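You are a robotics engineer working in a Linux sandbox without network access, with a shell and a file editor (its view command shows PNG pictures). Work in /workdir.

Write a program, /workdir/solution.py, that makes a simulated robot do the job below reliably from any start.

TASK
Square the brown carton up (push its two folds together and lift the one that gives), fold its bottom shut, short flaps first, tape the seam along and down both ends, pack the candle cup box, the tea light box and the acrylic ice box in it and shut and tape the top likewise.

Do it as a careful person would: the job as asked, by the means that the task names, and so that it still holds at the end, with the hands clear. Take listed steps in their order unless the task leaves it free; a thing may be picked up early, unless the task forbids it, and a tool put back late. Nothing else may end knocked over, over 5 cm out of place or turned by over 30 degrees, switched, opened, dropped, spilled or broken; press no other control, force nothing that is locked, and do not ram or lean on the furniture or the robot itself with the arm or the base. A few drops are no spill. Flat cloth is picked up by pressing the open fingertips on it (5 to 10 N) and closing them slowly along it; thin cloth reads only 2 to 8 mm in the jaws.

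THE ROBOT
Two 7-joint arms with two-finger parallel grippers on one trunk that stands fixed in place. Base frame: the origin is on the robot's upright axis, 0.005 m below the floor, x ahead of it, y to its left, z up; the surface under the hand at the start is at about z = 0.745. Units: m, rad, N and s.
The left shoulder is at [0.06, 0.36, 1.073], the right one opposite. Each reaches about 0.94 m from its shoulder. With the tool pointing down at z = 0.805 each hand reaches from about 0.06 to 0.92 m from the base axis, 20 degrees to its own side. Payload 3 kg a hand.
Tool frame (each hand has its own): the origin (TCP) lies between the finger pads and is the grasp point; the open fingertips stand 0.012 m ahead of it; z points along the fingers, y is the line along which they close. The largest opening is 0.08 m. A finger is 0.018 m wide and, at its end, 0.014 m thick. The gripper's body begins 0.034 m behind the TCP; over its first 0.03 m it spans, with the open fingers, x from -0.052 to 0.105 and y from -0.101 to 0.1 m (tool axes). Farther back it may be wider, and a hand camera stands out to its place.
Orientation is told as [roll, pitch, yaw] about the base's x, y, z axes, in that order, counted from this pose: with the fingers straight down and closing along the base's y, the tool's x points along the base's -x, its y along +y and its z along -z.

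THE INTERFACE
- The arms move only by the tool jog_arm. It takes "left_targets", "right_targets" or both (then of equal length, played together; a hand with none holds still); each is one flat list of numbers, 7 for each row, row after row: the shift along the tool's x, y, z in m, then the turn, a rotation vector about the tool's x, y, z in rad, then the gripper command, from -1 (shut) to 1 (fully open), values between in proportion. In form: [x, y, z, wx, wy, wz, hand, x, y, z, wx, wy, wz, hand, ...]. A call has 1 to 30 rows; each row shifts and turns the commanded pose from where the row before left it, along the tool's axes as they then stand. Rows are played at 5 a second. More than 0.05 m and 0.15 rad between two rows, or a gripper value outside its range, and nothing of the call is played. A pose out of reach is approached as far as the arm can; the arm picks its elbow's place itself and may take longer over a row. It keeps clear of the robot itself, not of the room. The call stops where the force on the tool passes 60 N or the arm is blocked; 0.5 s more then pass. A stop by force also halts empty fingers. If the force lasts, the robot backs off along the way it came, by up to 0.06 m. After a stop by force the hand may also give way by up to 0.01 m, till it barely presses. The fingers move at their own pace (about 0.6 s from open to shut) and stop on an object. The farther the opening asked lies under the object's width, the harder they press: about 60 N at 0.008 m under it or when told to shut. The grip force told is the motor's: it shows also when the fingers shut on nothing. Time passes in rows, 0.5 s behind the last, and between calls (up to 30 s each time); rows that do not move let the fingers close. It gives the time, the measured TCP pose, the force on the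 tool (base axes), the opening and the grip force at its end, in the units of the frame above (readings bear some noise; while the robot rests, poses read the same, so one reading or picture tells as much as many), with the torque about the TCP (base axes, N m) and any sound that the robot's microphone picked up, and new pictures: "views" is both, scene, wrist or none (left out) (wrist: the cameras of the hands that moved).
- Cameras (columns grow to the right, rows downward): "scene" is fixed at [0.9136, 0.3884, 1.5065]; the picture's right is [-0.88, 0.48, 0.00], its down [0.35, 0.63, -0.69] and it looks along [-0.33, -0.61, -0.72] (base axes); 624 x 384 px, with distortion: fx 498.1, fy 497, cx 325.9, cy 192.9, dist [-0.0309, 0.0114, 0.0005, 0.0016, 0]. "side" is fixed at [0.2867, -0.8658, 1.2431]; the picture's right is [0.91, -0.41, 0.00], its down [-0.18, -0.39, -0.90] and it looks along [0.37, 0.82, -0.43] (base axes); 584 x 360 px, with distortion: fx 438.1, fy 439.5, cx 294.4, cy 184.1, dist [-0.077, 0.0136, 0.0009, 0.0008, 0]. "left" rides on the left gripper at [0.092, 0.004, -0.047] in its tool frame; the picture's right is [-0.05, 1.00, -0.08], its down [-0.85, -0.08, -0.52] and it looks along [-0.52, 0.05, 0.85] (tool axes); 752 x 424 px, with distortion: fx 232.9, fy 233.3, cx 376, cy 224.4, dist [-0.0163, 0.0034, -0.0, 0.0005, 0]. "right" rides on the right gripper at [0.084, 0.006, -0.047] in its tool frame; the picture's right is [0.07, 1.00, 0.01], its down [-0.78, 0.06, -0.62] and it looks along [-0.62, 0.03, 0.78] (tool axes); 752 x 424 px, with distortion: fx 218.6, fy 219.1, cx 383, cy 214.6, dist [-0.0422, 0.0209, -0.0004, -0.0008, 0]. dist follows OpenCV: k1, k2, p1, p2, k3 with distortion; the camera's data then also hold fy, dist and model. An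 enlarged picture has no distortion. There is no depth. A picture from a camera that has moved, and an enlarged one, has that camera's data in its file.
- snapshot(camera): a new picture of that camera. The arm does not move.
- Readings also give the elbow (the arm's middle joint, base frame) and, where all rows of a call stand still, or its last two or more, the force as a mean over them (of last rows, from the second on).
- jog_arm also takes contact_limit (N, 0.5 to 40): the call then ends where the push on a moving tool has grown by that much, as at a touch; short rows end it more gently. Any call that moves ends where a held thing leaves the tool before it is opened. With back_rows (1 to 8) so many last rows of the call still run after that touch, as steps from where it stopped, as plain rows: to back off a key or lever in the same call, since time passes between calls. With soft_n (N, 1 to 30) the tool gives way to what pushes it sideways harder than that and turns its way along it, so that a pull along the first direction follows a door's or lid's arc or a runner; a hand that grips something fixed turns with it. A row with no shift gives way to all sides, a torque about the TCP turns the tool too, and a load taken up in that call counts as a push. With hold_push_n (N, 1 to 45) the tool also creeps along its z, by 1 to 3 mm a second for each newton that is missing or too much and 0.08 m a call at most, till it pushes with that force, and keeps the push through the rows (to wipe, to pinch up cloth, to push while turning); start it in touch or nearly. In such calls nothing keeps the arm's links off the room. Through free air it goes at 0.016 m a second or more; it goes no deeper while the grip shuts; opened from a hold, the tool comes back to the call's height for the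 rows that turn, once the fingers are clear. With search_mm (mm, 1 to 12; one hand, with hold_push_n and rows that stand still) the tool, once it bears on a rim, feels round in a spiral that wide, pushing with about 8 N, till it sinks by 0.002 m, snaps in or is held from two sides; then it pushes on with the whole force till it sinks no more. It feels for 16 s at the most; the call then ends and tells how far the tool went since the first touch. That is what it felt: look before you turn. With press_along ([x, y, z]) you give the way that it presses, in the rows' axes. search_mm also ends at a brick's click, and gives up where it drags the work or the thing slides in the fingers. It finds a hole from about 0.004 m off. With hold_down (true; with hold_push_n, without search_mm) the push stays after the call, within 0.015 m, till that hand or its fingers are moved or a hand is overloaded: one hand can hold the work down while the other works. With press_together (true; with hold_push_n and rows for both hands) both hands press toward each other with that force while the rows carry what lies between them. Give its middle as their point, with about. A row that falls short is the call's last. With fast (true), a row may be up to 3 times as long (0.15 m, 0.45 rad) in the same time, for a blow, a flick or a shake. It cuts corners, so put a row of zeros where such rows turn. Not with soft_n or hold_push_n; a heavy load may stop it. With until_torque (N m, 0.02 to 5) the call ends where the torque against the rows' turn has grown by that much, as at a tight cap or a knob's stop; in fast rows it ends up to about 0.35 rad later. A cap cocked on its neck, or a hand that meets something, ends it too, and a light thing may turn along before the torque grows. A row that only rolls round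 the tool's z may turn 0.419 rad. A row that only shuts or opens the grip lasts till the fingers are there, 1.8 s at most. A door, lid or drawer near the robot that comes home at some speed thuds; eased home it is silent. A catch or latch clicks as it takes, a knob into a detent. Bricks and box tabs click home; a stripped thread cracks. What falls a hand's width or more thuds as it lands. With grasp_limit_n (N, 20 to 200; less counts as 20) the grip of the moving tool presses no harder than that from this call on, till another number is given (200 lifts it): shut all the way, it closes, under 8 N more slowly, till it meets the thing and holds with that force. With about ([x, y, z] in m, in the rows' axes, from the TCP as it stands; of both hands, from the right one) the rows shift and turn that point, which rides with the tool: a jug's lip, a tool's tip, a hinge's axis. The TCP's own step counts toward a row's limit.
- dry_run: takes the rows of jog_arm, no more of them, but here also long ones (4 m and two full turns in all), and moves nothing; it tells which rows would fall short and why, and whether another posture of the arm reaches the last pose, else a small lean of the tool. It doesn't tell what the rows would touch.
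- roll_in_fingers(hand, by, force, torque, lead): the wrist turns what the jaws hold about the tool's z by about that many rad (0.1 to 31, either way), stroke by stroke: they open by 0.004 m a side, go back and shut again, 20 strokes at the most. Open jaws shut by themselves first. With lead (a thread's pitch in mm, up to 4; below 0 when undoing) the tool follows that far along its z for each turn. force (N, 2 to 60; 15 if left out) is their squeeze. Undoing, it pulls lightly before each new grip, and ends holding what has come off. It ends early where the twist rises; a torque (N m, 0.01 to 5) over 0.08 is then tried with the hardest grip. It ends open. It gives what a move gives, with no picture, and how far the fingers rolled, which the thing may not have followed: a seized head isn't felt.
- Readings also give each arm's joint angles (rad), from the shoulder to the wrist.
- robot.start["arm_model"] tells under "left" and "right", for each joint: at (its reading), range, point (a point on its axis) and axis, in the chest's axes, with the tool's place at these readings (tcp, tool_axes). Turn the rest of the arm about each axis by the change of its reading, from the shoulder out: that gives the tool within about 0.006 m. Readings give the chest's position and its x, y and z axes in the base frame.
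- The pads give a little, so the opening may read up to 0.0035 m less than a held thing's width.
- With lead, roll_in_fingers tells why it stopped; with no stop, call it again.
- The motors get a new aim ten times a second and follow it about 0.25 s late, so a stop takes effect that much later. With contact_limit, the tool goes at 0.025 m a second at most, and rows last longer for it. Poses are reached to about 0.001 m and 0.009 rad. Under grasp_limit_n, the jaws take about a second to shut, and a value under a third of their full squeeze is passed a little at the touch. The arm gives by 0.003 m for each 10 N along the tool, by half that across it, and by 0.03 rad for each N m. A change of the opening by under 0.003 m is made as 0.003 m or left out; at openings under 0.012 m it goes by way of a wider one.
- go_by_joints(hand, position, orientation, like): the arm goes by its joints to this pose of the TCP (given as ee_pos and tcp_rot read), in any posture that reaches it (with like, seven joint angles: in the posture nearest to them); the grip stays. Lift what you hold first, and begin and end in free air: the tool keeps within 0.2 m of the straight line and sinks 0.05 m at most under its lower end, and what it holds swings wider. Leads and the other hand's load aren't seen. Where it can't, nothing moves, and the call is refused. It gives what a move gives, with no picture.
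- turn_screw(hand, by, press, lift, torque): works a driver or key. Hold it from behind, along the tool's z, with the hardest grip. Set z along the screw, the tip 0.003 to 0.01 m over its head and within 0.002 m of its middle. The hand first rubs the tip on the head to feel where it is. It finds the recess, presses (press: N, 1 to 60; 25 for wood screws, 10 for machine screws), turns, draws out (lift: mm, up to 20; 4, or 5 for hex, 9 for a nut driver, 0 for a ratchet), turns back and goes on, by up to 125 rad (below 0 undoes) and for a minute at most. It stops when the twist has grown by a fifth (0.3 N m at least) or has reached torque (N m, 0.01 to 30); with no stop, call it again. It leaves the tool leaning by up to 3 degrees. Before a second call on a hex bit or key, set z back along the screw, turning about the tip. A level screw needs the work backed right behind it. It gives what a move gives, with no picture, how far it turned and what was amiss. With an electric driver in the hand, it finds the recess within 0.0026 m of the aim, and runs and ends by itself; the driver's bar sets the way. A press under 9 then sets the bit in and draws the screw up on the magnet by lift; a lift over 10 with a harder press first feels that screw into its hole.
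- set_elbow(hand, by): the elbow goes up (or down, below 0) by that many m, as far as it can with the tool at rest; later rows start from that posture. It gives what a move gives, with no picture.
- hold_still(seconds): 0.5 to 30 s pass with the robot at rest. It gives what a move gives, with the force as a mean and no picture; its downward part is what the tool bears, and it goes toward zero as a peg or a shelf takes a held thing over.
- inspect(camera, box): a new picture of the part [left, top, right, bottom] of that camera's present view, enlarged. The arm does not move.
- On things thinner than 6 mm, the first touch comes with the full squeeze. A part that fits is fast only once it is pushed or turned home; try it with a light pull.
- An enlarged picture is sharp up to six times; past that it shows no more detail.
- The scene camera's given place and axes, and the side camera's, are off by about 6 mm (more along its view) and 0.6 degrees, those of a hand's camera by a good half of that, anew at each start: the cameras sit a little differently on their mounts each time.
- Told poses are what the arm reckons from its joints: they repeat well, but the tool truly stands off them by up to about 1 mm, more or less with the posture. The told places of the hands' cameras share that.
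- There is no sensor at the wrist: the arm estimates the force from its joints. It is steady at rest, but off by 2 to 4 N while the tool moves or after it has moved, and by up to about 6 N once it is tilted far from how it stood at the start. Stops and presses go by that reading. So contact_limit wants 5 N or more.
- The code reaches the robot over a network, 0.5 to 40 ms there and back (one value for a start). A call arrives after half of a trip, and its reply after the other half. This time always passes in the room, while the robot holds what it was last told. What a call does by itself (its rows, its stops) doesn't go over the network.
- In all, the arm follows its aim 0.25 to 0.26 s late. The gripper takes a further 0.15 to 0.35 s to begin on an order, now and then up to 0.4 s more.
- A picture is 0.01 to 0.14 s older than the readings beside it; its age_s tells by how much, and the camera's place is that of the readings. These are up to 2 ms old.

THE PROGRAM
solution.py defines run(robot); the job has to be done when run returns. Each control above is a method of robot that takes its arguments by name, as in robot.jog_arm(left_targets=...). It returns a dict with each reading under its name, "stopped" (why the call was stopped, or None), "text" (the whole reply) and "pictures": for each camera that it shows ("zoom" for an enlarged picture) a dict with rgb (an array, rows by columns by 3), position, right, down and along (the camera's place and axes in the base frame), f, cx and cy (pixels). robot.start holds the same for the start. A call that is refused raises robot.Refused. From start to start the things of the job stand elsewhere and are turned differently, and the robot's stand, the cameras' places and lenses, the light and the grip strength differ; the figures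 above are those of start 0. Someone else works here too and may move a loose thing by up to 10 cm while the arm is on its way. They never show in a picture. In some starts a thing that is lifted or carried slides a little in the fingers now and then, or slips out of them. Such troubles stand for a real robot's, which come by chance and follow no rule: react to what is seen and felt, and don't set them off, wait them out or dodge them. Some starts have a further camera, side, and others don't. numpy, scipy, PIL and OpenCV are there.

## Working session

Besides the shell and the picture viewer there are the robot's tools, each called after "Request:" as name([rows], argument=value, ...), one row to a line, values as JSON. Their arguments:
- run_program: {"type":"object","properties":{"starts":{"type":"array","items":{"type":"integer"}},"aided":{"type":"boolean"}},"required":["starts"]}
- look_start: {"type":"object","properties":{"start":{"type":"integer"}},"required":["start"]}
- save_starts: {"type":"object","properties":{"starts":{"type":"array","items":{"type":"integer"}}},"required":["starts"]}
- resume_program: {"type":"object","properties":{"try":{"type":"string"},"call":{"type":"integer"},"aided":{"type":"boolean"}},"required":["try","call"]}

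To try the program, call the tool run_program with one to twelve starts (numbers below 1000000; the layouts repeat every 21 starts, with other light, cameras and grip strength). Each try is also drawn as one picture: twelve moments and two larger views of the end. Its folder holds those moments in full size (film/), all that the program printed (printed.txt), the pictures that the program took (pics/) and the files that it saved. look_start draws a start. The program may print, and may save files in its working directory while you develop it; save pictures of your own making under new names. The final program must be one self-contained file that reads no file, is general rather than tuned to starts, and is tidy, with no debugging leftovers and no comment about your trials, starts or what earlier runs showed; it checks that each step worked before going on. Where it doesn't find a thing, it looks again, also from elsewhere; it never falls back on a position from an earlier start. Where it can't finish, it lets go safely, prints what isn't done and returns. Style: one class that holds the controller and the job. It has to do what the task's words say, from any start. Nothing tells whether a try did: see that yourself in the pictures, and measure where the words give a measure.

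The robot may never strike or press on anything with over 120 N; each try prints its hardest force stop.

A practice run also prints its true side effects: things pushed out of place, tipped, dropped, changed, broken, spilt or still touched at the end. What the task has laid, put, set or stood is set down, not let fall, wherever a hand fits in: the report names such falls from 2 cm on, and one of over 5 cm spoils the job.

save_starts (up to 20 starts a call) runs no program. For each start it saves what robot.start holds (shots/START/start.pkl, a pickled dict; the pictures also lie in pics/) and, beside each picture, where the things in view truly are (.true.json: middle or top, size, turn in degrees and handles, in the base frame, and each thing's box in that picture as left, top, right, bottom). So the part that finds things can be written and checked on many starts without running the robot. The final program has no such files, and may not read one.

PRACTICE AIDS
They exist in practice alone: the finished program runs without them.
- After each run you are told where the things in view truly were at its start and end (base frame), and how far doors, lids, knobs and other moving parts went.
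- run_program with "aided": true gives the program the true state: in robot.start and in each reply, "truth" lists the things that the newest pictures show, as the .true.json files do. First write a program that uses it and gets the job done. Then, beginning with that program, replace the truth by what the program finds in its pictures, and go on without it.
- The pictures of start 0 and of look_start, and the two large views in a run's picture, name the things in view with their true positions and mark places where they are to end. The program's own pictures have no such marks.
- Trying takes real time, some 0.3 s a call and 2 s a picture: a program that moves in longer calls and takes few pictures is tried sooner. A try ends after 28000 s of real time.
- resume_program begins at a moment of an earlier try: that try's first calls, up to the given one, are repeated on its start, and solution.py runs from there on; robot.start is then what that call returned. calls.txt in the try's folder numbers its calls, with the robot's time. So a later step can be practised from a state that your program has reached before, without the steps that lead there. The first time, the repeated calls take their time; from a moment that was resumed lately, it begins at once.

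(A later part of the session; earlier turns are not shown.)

```bash
cd /workdir && cat src/d_plan.py src/e_handle.py src/j_job.py
```

```text
    # ------------------------------------------------------------------ planning

    def on_table(self, points):
        """How far each point lies inside the table's edges."""
        return np.min([1 + 0 * points @ X] + [offset - points @ normal for normal, offset in self.table_edges], axis=0)

    def standing(self, place, yaw, shut, folds=0.0):
        """The squared carton as it would stand on its flaps' tips or on its shut bottom."""
        middle = np.r_[place[:2], self.table + (TO_SHUT_FACE if shut else TO_FLAP_TIPS)]
        return thing("carton", middle, yaw, lying=False, angle=90.0, folds=np.full(4, folds), lower_fold=90 * shut)

    def work_at(self, yaw, long, states):
        """The hands' outermost stages round a carton at the origin, and the room that this work takes up.
        Each state tells whether the carton stands on its shut bottom, and whether its upper end is being closed."""
        stages, items = [], []
        for shut, closing in states:
            carton = self.standing(np.zeros(2), yaw, shut, -55.0 * shut)
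            stages += [{"left": on_flap(*flap, 12)} for flap in swivelling(carton, carton.middle, -90)[::3]]
            items += [changed(carton, yaw=yaw + by) for by in (0, 30, 60)]
            if shut:
                stages += [bending(held_flaps(carton, long), *stage) for stage in ((107, 0.08), (55, 0))]
            elif long:
                stages += [clasping(carton, *stage) for stage in ((0, 0, -0.03), (0.06, 60, 0), (0.06, 120, 0), (-0.048, 180, -0.03))]
            if closing:
                guns = [rolling(carton, *place) for place in TAPE_CORNERS if long]
                stages += [pushing(carton, sides(carton, long), *stage) for stage in ((-62, 0.05), (-25, 0))]
                stages += [trapping(carton, fold, 0) for fold in (carton.folds[1], 60) if not long]
                stages += [{"right": (gun.middle, gun.frame @ DOWN)} for gun in guns]
                items += guns
        return stages, taken_up(stages, items)

    def plan_work(self):
        """Chooses where the carton is to stand, and its yaws for work on the long and on the short flaps."""
        places, options = level_grid(X * 0.56, 10, 0.016).reshape(-1, 3), {True: [], False: []}
        states = (False, True), (True, False), (True, True)
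        for long, yaw in ((True, 0), (True, 5), (True, 10), (False, -100), (False, -90), (False, -80)):
            stages, points = self.work_at(yaw, long, states[::2])
            leaflet, gun = (clearance(points + places[:, None], blocks_of([item])) for item in (self.leaflet, self.gun))
            cost = risk(reach_to_spare(stages, places), leaflet, self.on_table(places) - 0.11) + 0.1 * risk(gun.clip(0))
            options[long].append((cost + 0.004 * abs(wrap(yaw, 90)) + 0.5 * length(places - X * 0.56), yaw))
        best = sum(np.min([*map(first, choices)], axis=0) for choices in options.values()).argmin()
        yaws = {long: min(choices, key=lambda choice: choice[0][best])[1] for long, choices in options.items()}
        ahead, whole = (np.concatenate([self.work_at(yaw, long, part)[1] for long, yaw in yaws.items()]) + places[best]
                        for part in (states[:2], states[::2]))
        self.work = SimpleNamespace(place=places[best], yaws=yaws, room_ahead=ahead, whole_room=whole,
                                    tall=self.standing(places[best], yaws[True], False, 45.0),
                                    splayed=self.standing(places[best], yaws[False], True, -55.0),
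                                    gun=self.within_grasp(self.gun, [self.leaflet]))
        self.log("work")

    def plan_opening(self):
        """Chooses where the flat carton is to be opened. Returns it there, and the room that squaring it up takes."""
        flat, fixed, options = self.carton, blocks_of([self.leaflet, self.gun]), []
        shifts = level_grid(self.work.place - flat.middle * [1, 1, 0], 10, 0.02).reshape(-1, 3)
        gun_way = self.way_of_gun(self.leaflet)
        for by in range(-100, 101, 10):
            turned, ajar = (changed(flat, yaw=flat.yaw + by, angle=angle) for angle in (FLAT, 35))
            stages, ways = [opening(turned, *stage) for stage in OPENING[::3]], raising(ajar, 0.02)
            points = taken_up(stages + [dict(ways)], [turned])
            ends = flat.middle + heading(turned.yaw) * [[-0.095], [0.2]] + shifts[:, None]
            cost = risk(reach_to_spare(stages, shifts) - 0.01, most_room(ways, shifts, fixed) - 0.01,
                        clearance(points + shifts[:, None], fixed),
                        self.on_table(flat.middle + shifts) - 0.08, self.on_table(ends).min(axis=1) - 0.03)
            cost += 8 * (0.01 - self.apart(ajar, shifts, gun_way)).clip(0)
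            options += [(effort, changed(turned, middle=flat.middle + shift), points + shift)
                        for effort, shift in zip(cost + 0.7 * length(shifts) + 0.001 * abs(by), shifts) if effort < 3]
        least = min(clearance(outline(flat), fixed), 0.01) - 0.003
        standing = [self.standing(self.work.place, yaw, True) for yaw in range(0, 180, 15)]
        for _, goal, points in sorted(options, key=first):
            if clearance(taken_up([], between(flat, goal)), fixed) > least:
                return goal, np.concatenate([points, taken_up([], between(flat, goal) + standing)])
        raise RuntimeError("there is no room to open the carton")

    def others(self, *items):
        names = [item.name for item in items]
        return [other for other in (self.leaflet, self.gun, self.carton, *self.boxes) if other and other.name not in names]

    def free_grips(self, item, pitches=PITCHES):
        return [way for way in grips(item, pitches) if room(*way, blocks_of(self.others(item))) > 0.002]

    def shifts_on_table(self, item, cells, cell):
        """The shifts that leave a thing safely on the table, and its outline after each."""
        shifts = level_grid(0 * X, cells, cell).reshape(-1, 3)
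        rims = outline(item) + shifts[:, None]
        safe = self.on_table(rims).min(axis=1) > (0.005 if item.name in BOXES else -0.03)
        safe &= length((item.middle + shifts)[:, :2]) < 1.05
        return shifts[safe], rims[safe]

    def within_grasp(self, item, others, pitches=PITCHES):
        """The thing at the nearest place that it can slide to among the others, and where it is good to grip."""
        (shifts, rims), solid = self.shifts_on_table(item, 30, 0.01), blocks_of(others)
        least = min(clearance(outline(item), solid), 0.006) - 0.002
        cost = risk(most_room(grips(item, pitches), shifts, solid) - 0.003) + 0.5 * length(shifts)
        ways = [way for way in tows(item) + presses(item) if room(*way, solid) > -0.005]
        cost += 0.2 * risk(most_room(ways or presses(item), shifts, solid).clip(0))
        cost += np.any([clearance(rims - shifts[:, None] * share, solid) < least for share in np.arange(0, 1, 0.1)], axis=0)
        require(cost.min(initial=1) < 1, "the %s cannot be got at" % item.name)
        return changed(item, middle=item.middle + shifts[cost.argmin()])

    def uncovering(self, item, pitches):
        """The least shift of the squared carton that leaves room to grip a thing, or None."""
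        carton, solid = self.carton, blocks_of(self.others(self.carton))
        shifts = self.shifts_on_table(changed(carton, folds=np.zeros(4)), 14, 0.015)[0]
        freed = np.max([np.minimum(room(hand, pose, blocks_of(self.others(item, carton))),
                                   clearance(arm_points(hand, *pose) - shifts[:, None], bulk(carton)) - 0.008)
                        for hand, pose in grips(item, pitches)], axis=0)
        points = taken_up([shifting(carton)], [carton])
        passing = np.min([clearance(points + shifts[:, None] * share, solid) for share in np.linspace(0.2, 1, 5)], axis=0)
        cost = risk(freed - 0.002, passing, reach_to_spare([shifting(carton)], shifts),
                    self.on_table(carton.middle + shifts) - 0.06) + 0.5 * length(shifts) + (length(shifts) < 0.021)
        return shifts[cost.argmin()] if cost.min() < 1 else None

    def moves_ahead(self, item, shifts):
        """How often a thing would have to be moved again before it is used, for each shift of these."""
        work, fixed = self.work, [self.leaflet, self.work.gun if item.name in BOXES else None]
        upright = most_room(grips(item, PACKING.get(item.name, [0])[-1:]), shifts, blocks_of([work.splayed, *fixed]))
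        hidden = [most_room(grips(item, PITCHES), shifts, blocks_of([carton, *fixed])) < 0.015 for carton in (work.tall, work.splayed)]
        return sum(hidden) + (np.minimum(self.apart(item, shifts, work.room_ahead), upright) < 0.015)

    def apart(self, item, shifts, busy):
        return clearance(busy[busy[:, 2] < self.table + 0.08] - shifts[:, None], blocks_of([item]))

    def free_spot(self, item, busy, pitches):
        """The thing at a place that it can be lifted to and gripped at again, or None. That is clear of the busy points
        or, failing this, nearer the middle, where the other hand can take it on."""
        others, options = self.others(item), []
        solid, loose = blocks_of(others), blocks_of([other for other in others if other.name in (*BOXES, "tape gun")])
        for by in range(-90, 91, 30):
            turned = changed(item, yaw=item.yaw + by)
            if item.name in BOXES:
                turned.middle = np.r_[item.middle[:2], self.table + item.size[2] / 2]
            shifts, rims = self.shifts_on_table(turned, 40, 0.015)
            cost = risk(clearance(rims, solid) - 0.005, clearance(rims, loose) - 0.03, self.on_table(rims).min(axis=1) + 0.01)
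            shifts, cost = shifts[cost < 1], cost[cost < 1]
            cost += risk(most_room([(hand, carried(pose, item, turned)) for hand, pose in self.free_grips(item)], shifts, solid) - 0.003)
            shifts, cost = shifts[cost < 1], cost[cost < 1]
            margins = self.apart(turned, shifts, busy) - 0.012, most_room(grips(turned, pitches), shifts, solid) - 0.005
            effort = np.where(np.min(margins, axis=0) > 0, risk(*margins) + 0.5 * (length(shifts) + self.moves_ahead(turned, shifts)),
                              6 + 5 * length(item.middle + shifts - self.work.place)) + cost + 0.0003 * abs(by)
            options += [(value, changed(turned, middle=turned.middle + shift)) for value, shift in zip(effort, shifts)]
        least, spot = min(options, key=first, default=(6, item))
        if least >= 6:
            return None if near(item, spot, 0.04, 360) else spot
        waiting = [box for box in self.boxes if box is not item and clearance(busy, blocks_of([box])) < 0.012]
        return leaving_room([option for option in options if option[0] < 6], len(waiting))

    # ------------------------------------------------------------------ handling things

    def tow(self, hand, pose, item, steps):
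        self.move({hand: pose}, speed=0.05, contact_limit=8)
        require(length(self.pose(hand)[0] - pose[0]) < 0.004, "the fingers met something beside the " + item.name)
        self.follow({hand: [(None, None, jaws(0.068 / -pose[1][2, 2] - 0.002) if pose[2] == OPEN else SHUT)] * 6})
        self.log("towing", self.gap(hand), self.reading[hand + "_finger_force"], self.pose(hand)[0] - pose[0])
        self.follow({hand: [carried(pose[:2], item, step) for step in steps]}, speed=0.07, spin=0.4)
        self.settle([hand], pose[2])

    def drag(self, hand, pose, item, steps):
        self.move({hand: raised(pose, 0.006)}, speed=0.08)
        require(not self.move({hand: raised(pose, -0.012)}, speed=0.012, contact_limit=6),
                "the fingers do not meet the " + item.name)
        self.follow({hand: [carried(self.aim[hand], item, step) for step in steps[:1] * 5 + steps]}, speed=0.07, spin=0.4,
                    hold_push_n={"carton": 16, "tape gun": 11}.get(item.name, 7), press_along=(-UP @ pose[1]).tolist())
        self.aim[hand] = self.pose(hand)

    def way_to_slide(self, steps, blocks):
        """The means, the hand and its pose that bring a thing along most easily, and the steps that they reach."""
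        item, options = steps[0], []
        for draw, ways, bias in ((self.tow, tows(item), 0), (self.drag, presses(item), 12)):
            for hand, pose in ways:
                poses = [carried(pose, item, step) for step in steps]
                count = max(2, len([*takewhile(lambda there: strain(hand, *there[:2]) < 0.993, poses)]))
                effort = max(toil(hand, there, blocks) for there in poses[:count]) + 50 * (strain(hand, *pose[:2]) > 0.993)
                options.append((effort + bias + 5 * pose[1][2, 2] - 2 * count, draw, hand, pose, steps[:count]))
        return min(options, key=first)[1:]

    def slide(self, item, goal):
        """Draws a thing over the table toward a goal, in the fingers or under their pressing tips."""
        blocks = blocks_of(self.others(item))
        draw, hand, pose, steps = self.way_to_slide(between(item, goal), blocks)
        least = min(room(hand, carried(pose, item, step), blocks) for step in steps)
        require(least > (-0.04 if self.carton.lying else -0.01), "the %s cannot be got at" % item.name)
        self.make_way(hand)
        self.approach(item, {hand: back_from(pose, 0.05)})
        draw(hand, pose, item, steps)
        self.log("slid", least)
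        self.withdraw([hand], 0.04)
        item.middle, item.yaw = steps[-1].middle, steps[-1].yaw
        self.find(item)

    def take(self, item, goals, pitches=PITCHES):
        """Grips a thing in the way that suits both its place and one of its goals, and lifts it. Returns that goal."""
        blocks = blocks_of(self.others(item))
        _, hand, pose, goal = min([(toil(hand, pose, blocks) + toil(hand, carried(pose, item, goal), blocks), hand, pose, goal)
                                   for hand, pose in grips(item, pitches) for goal in goals], key=first)
        self.make_way(hand)
        self.approach(item, {hand: raised(pose, 0.05)})
        require(self.move({hand: pose}, speed=0.05, contact_limit=8), "the fingers met something beside the " + item.name)
        self.close_on(hand, item)
        position, axes = self.pose(hand)
        offset = axes.T @ (item.middle - position) * [1, 0, 1]
        self.load = SimpleNamespace(hand=hand, item=item, offset=offset, axes=pose[1].T @ axes_of(item))
        self.shift([hand], UP * 0.06, speed=0.08)
        self.check_load()
        return goal

    def close_on(self, hand, item):
        """Grips the gun with full force. A box, whichever face it lies on, is squeezed no more than it can spring back."""
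        if item is self.gun:
            return self.follow({hand: [(None, None, SHUT)] * 6})
        for box in laid(item, item.middle[2] - item.size[2] / 2):
            self.follow({hand: [(None, None, jaws(box.size[1] - 0.0033))] * 6})
            if self.squeezes(hand):
                return vars(item).update(vars(box))

    def squeezes(self, hand):
        return self.reading[hand + "_finger_force"] > 3

    def load_width(self):
        return HANDLE if self.load.item is self.gun else self.load.item.size[1]

    def has_load(self):
        return abs(self.gap(self.load.hand) - self.load_width()) < 0.005 and self.squeezes(self.load.hand)

    def check_load(self):
        require(self.has_load(), "the %s is not in the fingers" % self.load.item.name)

    def look_at_load(self, hand, droops=(0,)):
        """Sees with a hand's camera how the held thing sits between the fingers, where it may have drooped by such angles."""
        load, views, found = self.load, self.look([hand]), []
        self.check_load()
        position, axes = self.pose(load.hand)
        for droop in droops:
            seen = changed(load.item, middle=position + axes @ load.offset, frame=axes @ load.axes, yaw=0.0, pitch=droop)
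            knobs = [(seen, "middle", seen.frame[:, axis] * 0.004) for axis in (0, 2)] + [(seen, "pitch", 5.0)]
            found.append((fit(views, [seen], knobs, span=40), seen))
        support, seen = max(found, key=first)
        self.log("load", seen, support)
        if support > 0.35:
            load.offset, load.axes = axes.T @ (seen.middle - position), axes.T @ axes_of(seen)

    def holding(self, goal):
        """The pose of the hand that brings the held thing to a goal."""
        axes = axes_of(goal) @ self.load.axes.T
        return goal.middle - axes @ self.load.offset, axes

    def set_down(self, goal, over=0.02, slack=0.008):
        """Lowers the held thing to a goal, feeling its way from so high over it, and lets it go."""
        hand, item = self.load.hand, self.load.item
        self.travel({hand: raised(self.holding(goal), over + 0.04)})
        self.look_at_load(hand)
        pose = self.holding(goal)
        self.move({hand: raised(pose, over + 0.03)}, {hand: raised(pose, over)}, speed=0.08)
        self.follow({hand: [raised(pose, height) for height in np.linspace(0.006, -0.002, 5)]}, speed=0.05, contact_limit=7)
        self.log("lowered", self.pose(hand)[0] - pose[0])
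        self.check_load()
        require(self.pose(hand)[0][2] - pose[0][2] < slack, "the %s does not go down" % item.name)
        self.settle([hand], jaws(self.load_width() + 0.009))
        item.middle, item.yaw, self.load = goal.middle, goal.yaw, None
        self.withdraw([hand], 0.035, speed=0.05)
        self.shift([hand], UP * over)

    def clear_away(self, item, busy, pitches=PITCHES):
        """Brings a thing out of the busy points' way and to where it can be gripped."""
        self.find(item)
        for _ in range(6):
            if self.free_grips(item, pitches) and clearance(busy, blocks_of([item])) > 0.008:
                return
            needed = pitches if self.free_grips(item) else PITCHES
            if self.free_grips(item) and (spot := self.free_spot(item, busy, pitches)):
                self.set_down(self.take(item, [spot]))
            elif self.squared and (shift := self.uncovering(item, needed)) is not None:
                self.bring_carton(self.carton.middle + shift)
                self.find(item)
            else:
                self.slide(item, self.within_grasp(item, self.others(item), needed))
        raise RuntimeError("the %s stays in the way" % item.name)

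    def make_room(self, busy):
        """Clears the boxes from the busy points, first those that are free to grip."""
        boxes = [box for box in self.boxes if clearance(busy, blocks_of([box])) < 0.012]
        while boxes:
            boxes.sort(key=lambda box: not self.free_grips(box))
            self.clear_away(boxes.pop(0), busy)

    def way_of_gun(self, *fixed):
        """The room that it takes to draw the tape gun within reach past these things."""
        gun = self.gun
        if most_room(grips(gun, PITCHES), 0, blocks_of([self.leaflet])) > 0.002:
            return taken_up([dict(grips(gun, PITCHES))], [])
        steps = between(gun, self.within_grasp(gun, fixed))
        _, hand, pose, _ = self.way_to_slide(steps, blocks_of(fixed))
        return taken_up([{hand: carried(pose, gun, step)} for step in steps], steps)

    def make_room_to_open(self):
        self.plan_work()
        self.work.flat, busy = self.plan_opening()
        self.make_room(np.r_[busy, self.way_of_gun(self.leaflet, changed(self.work.flat, angle=35.0))])
        if clearance(self.work.place[None] + UP * self.gun.middle[2], blocks_of([self.gun])) < 0.15:
            self.clear_away(self.gun, busy)

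    def fetch_gun(self):
        """Draws the tape gun within reach while the carton still lies low under the forearm."""
        if not self.free_grips(self.gun):
            self.clear_away(self.gun, taken_up([dict(raising(self.carton, 0.04))], []))
            self.find(self.carton)
        self.work.gun = self.gun

    def make_room_to_tape(self):
        self.make_room(np.r_[self.work.room_ahead, taken_up([dict(grips(self.gun, PITCHES))], [])])

    def put_gun_back(self):
        gun, home = self.gun, self.gun_home
        self.find(gun)
        for distance in (0.02, 0.03, 0.034, 0.037):
            if near(gun, home, distance, 500 * distance):
                return
            if self.free_grips(gun) and self.free_grips(home):
                self.set_down(self.take(gun, [home]))
                self.find(gun)
            else:
                self.slide(gun, home)
        raise RuntimeError("the tape gun is not in its place")

    # ------------------------------------------------------------------ the job

    def recover(self):
        """Lets go, sets down what is held and brings the hands clear."""
        self.aim, self.holding_down = {hand: self.pose(hand) for hand in HANDS}, False
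        load = self.load
        if load and not self.has_load():
            self.load, self.slipped = None, load.item
            load.item.middle = np.r_[self.aim[load.hand][0][:2], load.item.middle[2]]
        free = [hand for hand in HANDS if not self.load or hand != load.hand]
        self.settle(free, OPEN)
        with suppress(RuntimeError):
            self.withdraw(free, 0.03)
        self.home(*free)
        if self.load:
            self.home(load.hand)
            self.set_down(changed(load.item))
            self.home(load.hand)

    def insist(self, step, *arguments):
        """Takes a step; where that fails, lets go, looks again and takes it anew."""
        for attempt in range(1, ATTEMPTS + 1):
            try:
                if self.work and attempt > 1:
                    self.find(self.carton) if self.carton.lying else self.find_carton()
                    if self.squared and step != self.pack:
                        self.restore_carton()
                return step(*arguments)
            except (RuntimeError, self.robot.Refused) as trouble:
                print("Trouble:", trouble)
                self.log("trouble")
                self.recover()
                if attempt == ATTEMPTS:
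                    raise

    def parts(self):
        long_flaps = [(self.trap_short_flaps,), (self.swivel, True), (self.fold_last_flap,)]
        return [
            ("finding the things and making room", [(self.survey,), (self.make_room_to_open,)]),
            ("squaring the carton up", [(self.open_up,), (self.fetch_gun,), (self.stand_up,), (self.shear,)]),
            ("folding the bottom shut", [(self.fold_short_flaps, 130), *long_flaps]),
            ("taping the bottom", [(self.make_room_to_tape,), (self.tape,)]),
            ("turning the carton over", [(self.turn_over,), (self.splay, True), (self.swivel, False), (self.splay, False)]),
            *(("packing the " + name, [(self.pack, name), (self.find_carton,)]) for name in PACKING),
            ("folding the top shut", [(self.restore_carton,), (self.fold_short_flaps, 105), *long_flaps]),
            ("taping the top", [(self.tape,)]),
            ("putting the tape gun back", [(self.put_gun_back,), (self.home, *HANDS)]),
        ]

    def run(self):
        parts = self.parts()
        try:
            while parts:
                for step in parts[0][1]:
                    self.insist(*step)
                parts.pop(0)
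            print("The carton is packed, shut and taped.")
        except (RuntimeError, self.robot.Refused) as trouble:
            print("Stopped (%s). Not done: %s, and all that follows it." % (trouble, parts[0][0]))
```

```bash
cd /workdir && cat src/g_flaps.py src/h_tape.py src/x_aid.py; cat dev/mk.sh dev/retry.py dev/sum.sh dev/lg.sh
```

```text
    # ------------------------------------------------------------------ flaps

    def shut_on_flaps(self, hands, lift=0.0):
        self.settle(hands, SHUT)
        self.shift(hands, UP * lift)
        require(all(0.0012 < self.gap(hand) < 0.006 for hand in hands), "a flap is not in the fingers")

    def pinch(self, flaps, splay, tilt):
        """Takes hold of flaps that are splayed so far, and brings them to the hands' tilt."""
        poses = {hand: (*on_flap(*flap, splay, tilt), jaws(0.026 + 0.001 * abs(tilt - splay))) for hand, flap in flaps.items()}
        self.approach(self.carton, {hand: back_from(pose, 0.07) for hand, pose in poses.items()})
        self.move(poses, speed=0.08)
        self.move({hand: (*on_flap(*flap, tilt), jaws(0.02)) for hand, flap in flaps.items()}, speed=0.05)
        self.shut_on_flaps(flaps)

    def let_go(self, hands, opening=0.04):
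        self.settle(hands, jaws(opening))
        self.withdraw(hands, 0.06)

    def splay(self, long):
        """Bends two opposite flaps outward till they stay there."""
        flaps = held_flaps(self.carton, long)
        self.pinch(flaps, 0, 35 if long else 22)
        stages = (45, 0), (60, 0.01), (75, 0.03), (90, 0.05), (107, 0.08), (90, 0.06), (70, 0.03), (55, 0.01), (55, 0.001)
        self.move(*(bending(flaps, *stage) for stage in stages), speed=0.1, spin=0.5)
        self.carton.folds[int(long)::2] = -52
        self.let_go(HANDS)
        self.find_carton()
        require(max(self.carton.folds[int(long)::2]) < -25, "the flaps do not stay out")

    def swivel(self, long):
        """Turns the carton till its long or its short walls face the hands."""
        by = wrap(self.work.yaws[long] - self.carton.yaw + 60, 180) - 60
        self.draw_by_flap(changed(self.carton, middle=self.work.place + UP * self.carton.middle[2], yaw=self.carton.yaw + by))

    def draw_by_flap(self, goal):
        """Slides and turns the carton to a goal by its near flap."""
        carton = self.carton
        flaps, splay = swivelling(carton, goal.middle, goal.yaw - carton.yaw), -carton.folds[flap_index(carton, near_flap(carton))]
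        tilt = np.clip(splay, 0, 20)
        self.make_way("left")
        self.pinch({"left": flaps[0]}, splay, tilt)
        self.move(*(bending({"left": flap}, tilt, 0.001) for flap in flaps), speed=0.08, spin=0.5)
        vars(carton).update(vars(goal))
        self.let_go(["left"])
        self.find_carton()
        require(near(carton, goal, 0.02, 6), "the carton does not follow")

    def push_in(self, outs, deepest):
        """Pushes flaps in, and holds them till their creases have set."""
        self.move(pushing(self.carton, outs, -62), speed=0.1)
        self.move(*(pushing(self.carton, outs, fold) for fold in np.linspace(-55, deepest, 20)), speed=0.045)
        self.log("pushed")
        self.wait(SETTING)
        self.move(*(pushing(self.carton, outs, fold) for fold in (90, 75, 60, 45)), speed=0.04)
        self.withdraw(outs, 0.06)

    def fold_short_flaps(self, deepest):
        """Folds both at once, so that each hand holds the carton against the other."""
        carton, outs = self.carton, sides(self.carton, False)
        self.approach(carton, pushing(carton, outs, -62, 0.05))
        self.push_in(outs, deepest)
        carton.folds[::2] = deepest / 2
        self.find_carton()
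        require(min(carton.folds[::2]) > 35, "a short flap stands up again")

    def fold_last_flap(self):
        """One hand holds the carton down by its folded long flap while the other one pushes the second in."""
        carton, outs = self.carton, sides(self.carton, True)
        pusher, holder = sorted(HANDS, key=lambda hand: carton.folds[flap_index(carton, outs[hand])])
        down, flap = pressing(carton, outs[holder], outs[holder]), {pusher: outs[pusher]}
        self.approach(carton, {holder: raised(down[0], 0.03), **pushing(carton, flap, -62, 0.05)})
        self.follow({holder: down}, speed=0.05)
        self.push_in(flap, 100)
        self.follow({holder: down[::-1]}, speed=0.04)
        carton.folds[1::2] = 50
        self.find_carton()
        require(min(carton.folds[1::2]) > 30, "a long flap stands up again")

    def trap_short_flaps(self):
        """The right hand holds the short flaps shut while the left one rolls the far long flap over them. Then the
        right one presses that flap home, so that it keeps them down."""
        carton, out = self.carton, far_side(self.carton)
        index = flap_index(carton, out)
        rest = min(carton.folds[index], 45)
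        before = trapping(carton, rest, 0.07)
        self.approach(carton, {**before, "left": (*back_from(before["left"], 0.07), jaws(0.036))})
        self.move(before, speed=0.08)
        self.shut_on_flaps(["left"])
        self.move(*(trapping(carton, fold, -0.003) for fold in np.linspace(rest, 40, 10)), trapping(carton, 45, 0.02),
                  trapping(carton, 58, 0.06), speed=0.06, spin=0.5)
        down = pressing(carton, out, -out)
        self.follow({"right": [raised(down[1], 0.025), down[1]]}, speed=0.06)
        self.let_go(["left"], 0.014)
        self.log("handed over")
        self.follow({"right": down[2:]}, speed=0.04)
        self.wait(SETTING)
        self.follow({"right": down[::-1]}, speed=0.04)
        carton.folds[::2], carton.folds[index] = 85, 50
        self.find_carton()
        require(carton.folds[index] > 30, "the long flap does not stay over the short ones")

    def clasp(self, turned, height, lift):
        """Takes the carton between the fingertips of both hands, and lifts it."""
        carton, outs = self.carton, sides(self.carton, True)
        self.approach(carton, {hand: (carton.middle + slant(out, 35) * 0.22, lean(out, 25), OPEN) for hand, out in outs.items()})
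        self.move(*(clasping(carton, height + over, turned, -away) for over, away in ((0.17, 0.06), (0.06, 0.04), (0, 0.03))))
        self.settle()
        self.aim = {hand: self.pose(hand) for hand in HANDS}
        free = self.force("left") - self.force("right")
        self.move(clasping(carton, height, turned, SQUEEZE), speed=0.04)
        self.move(clasping(carton, height + lift, turned, SQUEEZE), speed=0.07)
        self.log("clasped", (self.force("left") - self.force("right") - free) @ outs["left"])
        require((self.force("left") - self.force("right") - free) @ outs["left"] > 5, "the carton is not clasped")

    def bring_carton(self, place):
        """Brings the squared carton to a place, turned as the work wants it."""
        carton, long = self.carton, abs(wrap(self.carton.yaw, 180)) < 45
        goal = changed(carton, middle=np.r_[place[:2], carton.middle[2]], yaw=carton.yaw + wrap(self.work.yaws[long] - carton.yaw, 180))
        if near(carton, goal, 0.02, 6):
            return
        if min(carton.folds) < 20:
            return self.draw_by_flap(goal)
        turned = 2 * carton.lower_fold
        self.clasp(turned, 0.02, 0.015)
        self.move(*(clasping(step, 0.035, turned, SQUEEZE) for step in between(carton, goal)),
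                  *(clasping(goal, 0.021, turned, squeeze) for squeeze in (SQUEEZE, -0.03)), speed=0.05, spin=0.3)
        self.move(clasping(goal, 0.19, turned, -0.06))
        vars(carton).update(vars(goal))
        self.find_carton()

    def restore_carton(self):
        self.bring_carton(self.work.place)

    def turn_over(self):
        """Turns the carton between both hands onto its shut bottom."""
        carton = changed(self.carton)
        self.clasp(0, 0, 0.06)
        self.move(*(clasping(carton, 0.06, turned, SQUEEZE) for turned in range(6, 181, 6)),
                  clasping(carton, -0.035, 180, SQUEEZE), speed=0.07)
        self.move(clasping(carton, -0.05, 180, SQUEEZE), speed=0.025, contact_limit=8)
        self.log("turned")
        vars(self.carton).update(vars(self.standing(carton.middle, carton.yaw, True)))
        self.move(clasping(carton, -0.047, 180, -0.03), speed=0.06)
        self.move(clasping(carton, 0.17, 180, -0.06))
        self.work.room_ahead = np.zeros((0, 3))
        self.find_carton()

    def shows_inside(self, box):
        views, carton = self.find(self.carton), self.carton
        return tinted(views, changed(box, middle=carton.middle, yaw=carton.yaw, size=(LENGTH, WIDTH, 2 * SHORT_HINGE))) > 0.08

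    def set_in(self, box):
        """Sets a box crosswise into the carton, at any depth that lets the flaps shut."""
        offset, height, roll, *pitches = PACKING[box.name]
        self.clear_away(box, self.work.room_ahead, pitches)
        along = heading(wrap(self.carton.yaw - 90, 180) + 90)
        middle = np.r_[(self.carton.middle + along * offset)[:2], self.table + height]
        goals = [changed(box, middle=middle, yaw=bearing(along) + by, frame=turn(np.cross(along, UP), roll)) for by in (90, -90)]
        goal, over = self.take(box, goals, pitches), 0.095 if roll else 0.06
        self.approach(self.carton, {self.load.hand: raised(self.holding(goal), over + 0.04)})
        self.set_down(goal, over, slack=0.08 - height)

    def pack(self, name):
        """Packs a box, unless it has slipped from the fingers into the carton."""
        box = next(box for box in self.boxes if box.name == name)
        if box is not self.slipped or not self.shows_inside(box):
            self.set_in(box)
        self.boxes = [other for other in self.boxes if other is not box]

    # ------------------------------------------------------------------ tape

    def hold_down(self, along, axes, opening, depth):
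        """Presses the left fingertips on the long flaps, so that they lie shut."""
        pose = touching(self.carton.middle + seam(self.carton) * along + UP * TO_SHUT_FACE, UP, axes), axes, jaws(opening)
        if self.holding_down:
            self.travel({"left": raised(pose, 0.07)})
        else:
            self.approach(self.carton, {"left": raised(pose, 0.07)})
        self.move({"left": raised(pose, 0.005)}, speed=0.05)
        self.move({"left": raised(pose, -depth)}, speed=0.02)
        self.holding_down = True
        self.log("holding")

    def roll(self, *places, speed=0.04):
        """Brings the gun's roller through places: along the seam, over the carton's middle, and the gun's slope."""
        way = []
        for place in places:
            count = int(abs(place[2] - self.roller[2]) / 5) + 1
            way += [self.holding(rolling(self.carton, *step)) for step in np.linspace(self.roller, place, count + 1)[1:]]
            self.roller = np.array(place)
        self.follow({"right": way + way[-1:] * 2}, speed=speed, spin=0.45)
        self.log("roll")

    def roller_place(self):
        position, axes = self.pose("right")
        offset = position + axes @ (self.load.offset + self.load.axes @ ROLLER) - self.carton.middle
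        return np.array([offset @ seam(self.carton), offset[2]])

    def give(self, normal, slope):
        """How far the roller yields to 1 N from a surface whose normal is given in the section."""
        lever = np.cross(rolling(self.carton, 0, 0, slope).frame @ ROLLER, seam(self.carton) * normal[0] + UP * normal[1])
        return 0.00015 + 0.03 * lever @ lever

    def feel(self, place, normal):
        """Presses the roller on a surface expected at `place`. Returns by how much that stands out farther."""
        direction = seam(self.carton) * normal[0] + UP * normal[1]
        step = np.r_[normal, 0] * self.give(normal, place[2]) * ROLLING_FORCE
        free = self.force("right") @ direction
        for attempt in range(1, 7):
            self.roll(place - step * attempt, speed=0.02)
            if self.force("right") @ direction - free > 0.6 * ROLLING_FORCE:
                return (self.roller_place() - place[:2]) @ normal
        raise RuntimeError("the roller does not meet the carton")

    def straighten_gun(self):
        """The left hand looks at the hanging gun, and pushes it straight where it has drooped in the right one's fingers."""
        load, ahead, (position, axes) = self.load, seam(self.carton), self.aim["right"]
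        for _ in range(3):
            self.travel({"left": (self.carton.middle - ahead * 0.04 + UP * 0.34, lean(-ahead, 45), OPEN)})
            self.look_at_load("left", (0, 7, 14, 21))
            if load.axes[2, 0] < sin(2.5):
                return
            load.axes, tool = DOWN, lean(axes[:, 2], 70)
            pose = touching(position + axes @ (load.offset + DOWN @ SIDE_PLATE - UP * 0.005), axes[:, 2], tool), tool, jaws(0.014)
            before, away = ((pose[0] + axes[:, 2] * distance, *pose[1:]) for distance in (0.08, 0.16))
            self.follow({"left": [raised(away, 0.1), before]})
            self.follow({"left": [pose] * 3}, speed=0.04)
            self.log("straightened")
            self.follow({"left": [before, raised(away, 0.1)]})
        raise RuntimeError("the tape gun does not sit straight")

    def tape_far_end(self):
        self.roll((0.118, 0.007, 10))
        far = 0.1085 + self.feel((0.1085, 0.007, 10), (1, 0))
        pressed = far - ROLLING_FORCE * self.give((1, 0), 10)
        self.roll((pressed, 0.048, 10))
        self.roll((pressed, 0.066, 10), (far - 0.018, 0.069, 10))
        return far

    def tape_seam(self, far):
        """Rolls along the seam, while the left hand changes from its near end to its far one."""
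        left = sides(self.carton, True)["left"]
        top = 0.0638 + self.feel((far - 0.02, 0.0638, 10), (0, 1))
        places = [(along, top - 1.2 * ROLLING_FORCE * self.give((0, 1), slope), slope)
                  for along, slope in ((0.06, 10), (-0.005, 10), (-0.025, -5), (-0.045, -18), (-0.065, -32), (-0.085, -45))]
        self.roll(*places[:2])
        self.shift(["left"], UP * 0.06, speed=0.1)
        self.move({"left": (self.aim["left"][0] + left * 0.2 + UP * 0.03, lean(left, 15), jaws(0.028))})
        self.roll(*places[2:])
        self.hold_down(0.06, lean(left, 15), 0.028, 0.005)

    def tape_near_end(self):
        """Rolls down the near wall and tips the gun till its blade cuts the tape."""
        self.roll((-0.097, 0.061, -52), (-0.117, 0.064, -62), (-0.117, 0.041, -65), speed=0.025)
        pressed = -0.1085 - self.feel((-0.1085, 0.041, -65), (-1, 0)) + ROLLING_FORCE * self.give((-1, 0), -65)
        self.roll((pressed, 0.005, -65))
        for slope in range(-54, -11, 6):
            self.roll((pressed, 0.005, slope))
            if "snap" in self.reading["text"]:
                break
        self.roll((-0.13, 0.01, slope))

    def tape(self):
        """Lays one strip up the far end, along the seam and down the near end."""
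        carton = self.carton
        self.clear_away(self.gun, self.work.whole_room)
        self.restore_carton()
        self.take(self.gun, [self.gun])
        self.home("right")
        self.roller = 0.14, 0.12, 10
        aside = np.array([0.6, -0.3, self.table + 0.36]), self.holding(rolling(carton, 0, 0, -70))[1]
        self.follow({"right": [aside, self.holding(rolling(carton, *self.roller))]})
        self.straighten_gun()
        self.hold_down(-0.07, lean(-seam(carton), 20), 0.074, 0.007)
        self.roll(self.roller, (0.14, 0.007, 10), speed=0.15)
        self.settle(["right"])
        self.aim["right"] = self.pose("right")
        self.tape_seam(self.tape_far_end())
        self.tape_near_end()
        self.holding_down = False
        self.shift(["left"], UP * 0.08, speed=0.1)
        self.home("left")
        self.roll((-0.13, 0.15, -10), speed=0.15)
        self.move({"right": aside})
        self.home("right")
        carton.folds[:] = 90
        self.set_down(changed(self.gun))
        self.find_carton()
        require(min(carton.folds[1::2]) > 62, "the tape does not hold the flaps")

import pickle, os, sys, traceback, zlib, base64
np.set_printoptions(precision=4, suppress=True, linewidth=200)


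class Counter:
    def __init__(s, robot, base):
        s.robot, s.n, s.start, s.Refused, s.truth = robot, base, robot.start, robot.Refused, {}
        s.take(robot.start)
    def take(s, o):
        t = o.get('truth') or []
        t = {x['name']: x for x in (t.get('things', []) if isinstance(t, dict) else t)}
        if o.get('pictures') or 'last' not in s.__dict__: s.last = t; s.truth.update(t)
        return o
    def __getattr__(s, k):
        def call(**kw):
            o = s.take(getattr(s.robot, k)(**kw))
            s.n += 1
            if k == 'jog_arm':
                odd = [l[:160] for l in o['text'].split('\n') if not l.startswith(('time', 'left_', 'right_', 'chest', 'left joints allow', 'right joints allow', 'stops so far'))]
                odd = [l[:28] if 'as much as was asked' in l else l for l in odd if 'icture' not in l]
                if odd: say('  [%d]' % s.n, odd, *[np.round(o[h + '_joint angles'], 1) for h in HANDS if 'reach' in o['text'] and h + ' hand out' in o['text']])
            return o
        return call


def panel_centres(th, fl):
    w = np.array([np.cos(th), 0, np.sin(th)]); S, T, N = np.eye(3); m = np.array([np.sin(th), 0, -np.cos(th)])
    o = N * 0.00175; W = {'front': (o, N, 0.0503), 'back': (o + w * WIDTH, -N, 0.0503), 'left': (o - S * LENGTH / 2 + w * WIDTH / 2, m, 0.046), 'right': (o + S * LENGTH / 2 + w * WIDTH / 2, -m, 0.046)}
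    out = {}
    for k, (c, i, h) in W.items():
        out['brown carton' if k == 'front' else 'brown carton %s wall' % k] = c - i * 0.00175
        for e, sg in (('top', 1), ('bottom', -1)):
            n = 'brown carton %s %s flap' % (k, e); a = np.radians(fl.get(n, 0))
            out[n] = c + T * sg * (h + 0.0342 * np.cos(a)) + i * (0.0342 * np.sin(a) - 0.00175)
    return out


class Aided(CartonJob):
    snaps = True
    def true_state(s, cams=('scene', 'side')):
        r = s.robot
        if cams: r.truth = {k: v for k, v in r.truth.items() if 'carton' not in k}
        for c in cams:
            try: r.snapshot(camera=c)
            except r.Refused: pass
        t = r.truth if cams else r.last; fl = {k: v['now'] for k, v in t.items() if 'flap' in k}
        th = [t[k]['now'] for k in ('brown carton left wall', 'brown carton right wall') if k in t] + [180 - t[k]['now'] for k in ('brown carton back wall',) if k in t]
        th = np.radians((th + [88.88])[0]); M = panel_centres(th, fl); K = [k for k in M if k in t]
        if len(K) < 3: return None
        A = np.array([M[k] for k in K]); B = np.array([t[k]['centre'] for k in K])
        R = Rotation.align_vectors(B - B.mean(0), A - A.mean(0))[0].as_matrix(); o = B.mean(0) - R @ A.mean(0)
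        mid = o + R @ (np.array([np.cos(th), 0, np.sin(th)]) * WIDTH / 2 + [0, 0, 0.00175])
        return SimpleNamespace(middle=mid, R=R, origin=o + R[:, 2] * 0.00175, angle=np.degrees(th), flaps=fl, yaw=bearing(R[:, 0]))
    def told(s, c):
        return '' if c is None else 'th %.1f %s mid %s yaw %.1f T %s' % (c.angle, ' '.join('%s%s=%.0f' % (k.split()[2][0], k.split()[3][0], v) for k, v in sorted(c.flaps.items(), key=lambda a: a[0].split()[3] + a[0]) if abs(v) > 2), np.round(c.middle, 3), c.yaw, np.round(c.R[:, 1], 2))
    def off(s, i):
        if i.name == 'carton':
            c = s.true_state(())
            if c is None: return 'at %s %.1f ang %.1f' % (np.round(i.middle, 3), i.yaw, i.angle)
            return 'off %s yaw %.1f ang %.1f' % (np.round((i.middle - (c.origin if i.lying else c.middle)) * 1000), wrap(i.yaw - c.yaw, 180), i.angle)
        t = s.robot.last.get('red tape gun' if i.name == 'tape gun' else i.name)
        if not t: return 'at %s %.1f' % (np.round(i.middle, 3), i.yaw)
        m = np.array(t['centre']) - (i.name == 'tape gun') * (heading(t['yaw']) * 0.037 + heading(t['yaw'] + 90) * 0.0168)
        return 'off %s yaw %.1f' % (np.round((i.middle - m) * 1000), wrap(bearing(axes_of(i)[:, 0]) - t['yaw'], 180))
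    def log(s, tag, *a):
        if tag == 'approach': txt = '%s %s | there %s | gain %.2f support %.2f' % (a[0].name, s.off(a[0]), s.off(a[1]), a[3], a[4])
        elif tag == 'found': txt = '%s %s support %.2f' % (a[0].name, s.off(a[0]), a[1])
        elif tag == 'load': txt = '%s %s pitch %.1f shift %s support %.2f gap %.4f %.0f N' % (a[0].name, s.off(a[0]), a[0].pitch, np.round(1000 * (s.pose(s.load.hand)[1].T @ (a[0].middle - s.pose(s.load.hand)[0]) - s.load.offset), 1), a[1], s.gap(s.load.hand), s.reading[s.load.hand + '_finger_force'])
        elif tag == 'carton': txt = '%s folds %s || %s' % (s.off(s.carton), np.round(s.carton.folds), s.told(s.true_state(())))
        elif tag == 'work': txt = '%s %s %s' % (s.work.place, s.work.yaws, np.round(a, 2))
        elif tag == 'roll': txt = '%s %s R%s L%s' % (np.round(s.roller, 4), s.roller_place(), s.force('right'), s.force('left'))
        else: txt = '%s L%s R%s | %s' % (' '.join(str(np.round(x, 4)) for x in a), s.force('left'), s.force('right'), s.told(s.true_state()) if s.snaps else '')
        say('%d %s: %s' % (s.robot.n, tag, txt), *['twist %s %.2f' % (h, s.twist(h)) for h in HANDS if s.twist(h) > 0.6 and tag in ('found', 'approach', 'trouble')])
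    def look(s, hands=HANDS):
        views = CartonJob.look(s, hands)
        pics = [{**v.picture, 'hand': h, 'rgb': cv2.imencode('.png', v.picture['rgb'])[1]} for v, h in zip(views, hands)]
        if s.work: pickle.dump(dict(pics=pics, truth=s.robot.last, state=s.state()), open('look_%d.pkl' % s.robot.n, 'wb'))
        return views
    def state(s):
        return {k: v for k, v in s.__dict__.items() if k not in ('robot', 'reading', 'skip', 'until')}
    done, skip, until = 0, 0, 99
    def insist(s, step, *a):
        if s.skip: s.skip -= 1; return
        if s.done >= s.until: raise RuntimeError('until')
        CartonJob.insist(s, step, *a); s.done += 1
        pickle.dump(s.state(), open('state_%d.pkl' % s.robot.n, 'wb'))
        say('== %d step %d %s t=%.0f' % (s.robot.n, s.done, step.__name__, s.reading['time']))
    def recover(s):
        say('TROUBLE ' + ' < '.join('%s:%d' % (f.name, f.lineno) for f in traceback.extract_tb(sys.exc_info()[2])[:0:-1]), sys.exc_info()[1])
        if not s.robot.retry: raise RuntimeError('no retry')
        CartonJob.recover(s)


def say(*a):
    with open('log.txt', 'a') as f: print(*a, file=f)


def begin(robot, retry=False):
    j = Aided(Counter(robot, BASE)); j.robot.retry = retry; j.snaps = bool(robot.start.get('truth')) or BASE > 0
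    if STATE: j.__dict__.update(pickle.loads(zlib.decompress(base64.b64decode(STATE)))); j.skip = j.done
    return j
def zoom(s, cam, P, rad):
    pic = s.robot.snapshot(camera=cam)['pictures'][cam]; d = P - pic['position']; z = d @ pic['along']
    u, v, r = pic['cx'] + pic['f'] * (d @ pic['right']) / z, pic['cy'] + pic['f'] * (d @ pic['down']) / z, rad / z * pic['f']
    H, W = pic['rgb'].shape[:2]
    s.robot.inspect(camera=cam, box=[int(max(0, u - r * W / H)), int(max(0, v - r)), int(min(W, u + r * W / H)), int(min(H, v + r))])
_print = print
def print(*a, **k):
    if not (a and isinstance(a[0], str) and a[0] == 'Trouble:'): _print(*a, **k)
def guarded(job):
    try: job.run()
    except Exception as e: say('CRASH', traceback.format_exc()); print('CRASH', repr(e))
#!/bin/bash
# usage: mk.sh test.py [run call]
cd /workdir; cat src/[a-w]_*.py src/x_aid.py "$1" > solution.py
if [ -n "$2" ]; then python3 -c "
import sys,zlib,base64,glob
f=glob.glob('runs/$2/**/state_$3.pkl',recursive=True)[0]
print('BASE=$3;STATE=%r'%base64.b64encode(zlib.compress(open(f,'rb').read())))" >> solution.py; else echo "BASE=0;STATE=None" >> solution.py; fi
python3 -m py_compile solution.py

def run(robot):
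    guarded(begin(robot, True))
#!/bin/bash
# usage: sum.sh run
for d in /workdir/runs/$1_start*; do echo "# $(basename $d) $(grep '^==' $d/log.txt | tail -1) | $(tail -1 $d/printed.txt | cut -c1-90)"; awk '/^==/{s=$4+1} /trouble:/{n=$1} /^TROUBLE/{print "  step " s " call " n ": " substr($0,9,230)}' $d/log.txt | sed 's/require:[0-9]* < //; s/:[0-9][0-9][0-9]*//g'; done
#!/bin/bash
# usage: lg.sh run_startN from to [width]
awk -v a=$2 -v b=$3 '{n=$1; if(n=="==")n=$2; gsub(/[][]/,"",n)} n+0>=a && n+0<=b' /workdir/runs/$1/log.txt | sed 's/; the commanded pose.*//; s/, approached as far as the arm can//; s/ (1 is at the shoulder)//g; s/  */ /g; s/ T \[.*//' | cut -c1-${4:-220}
```

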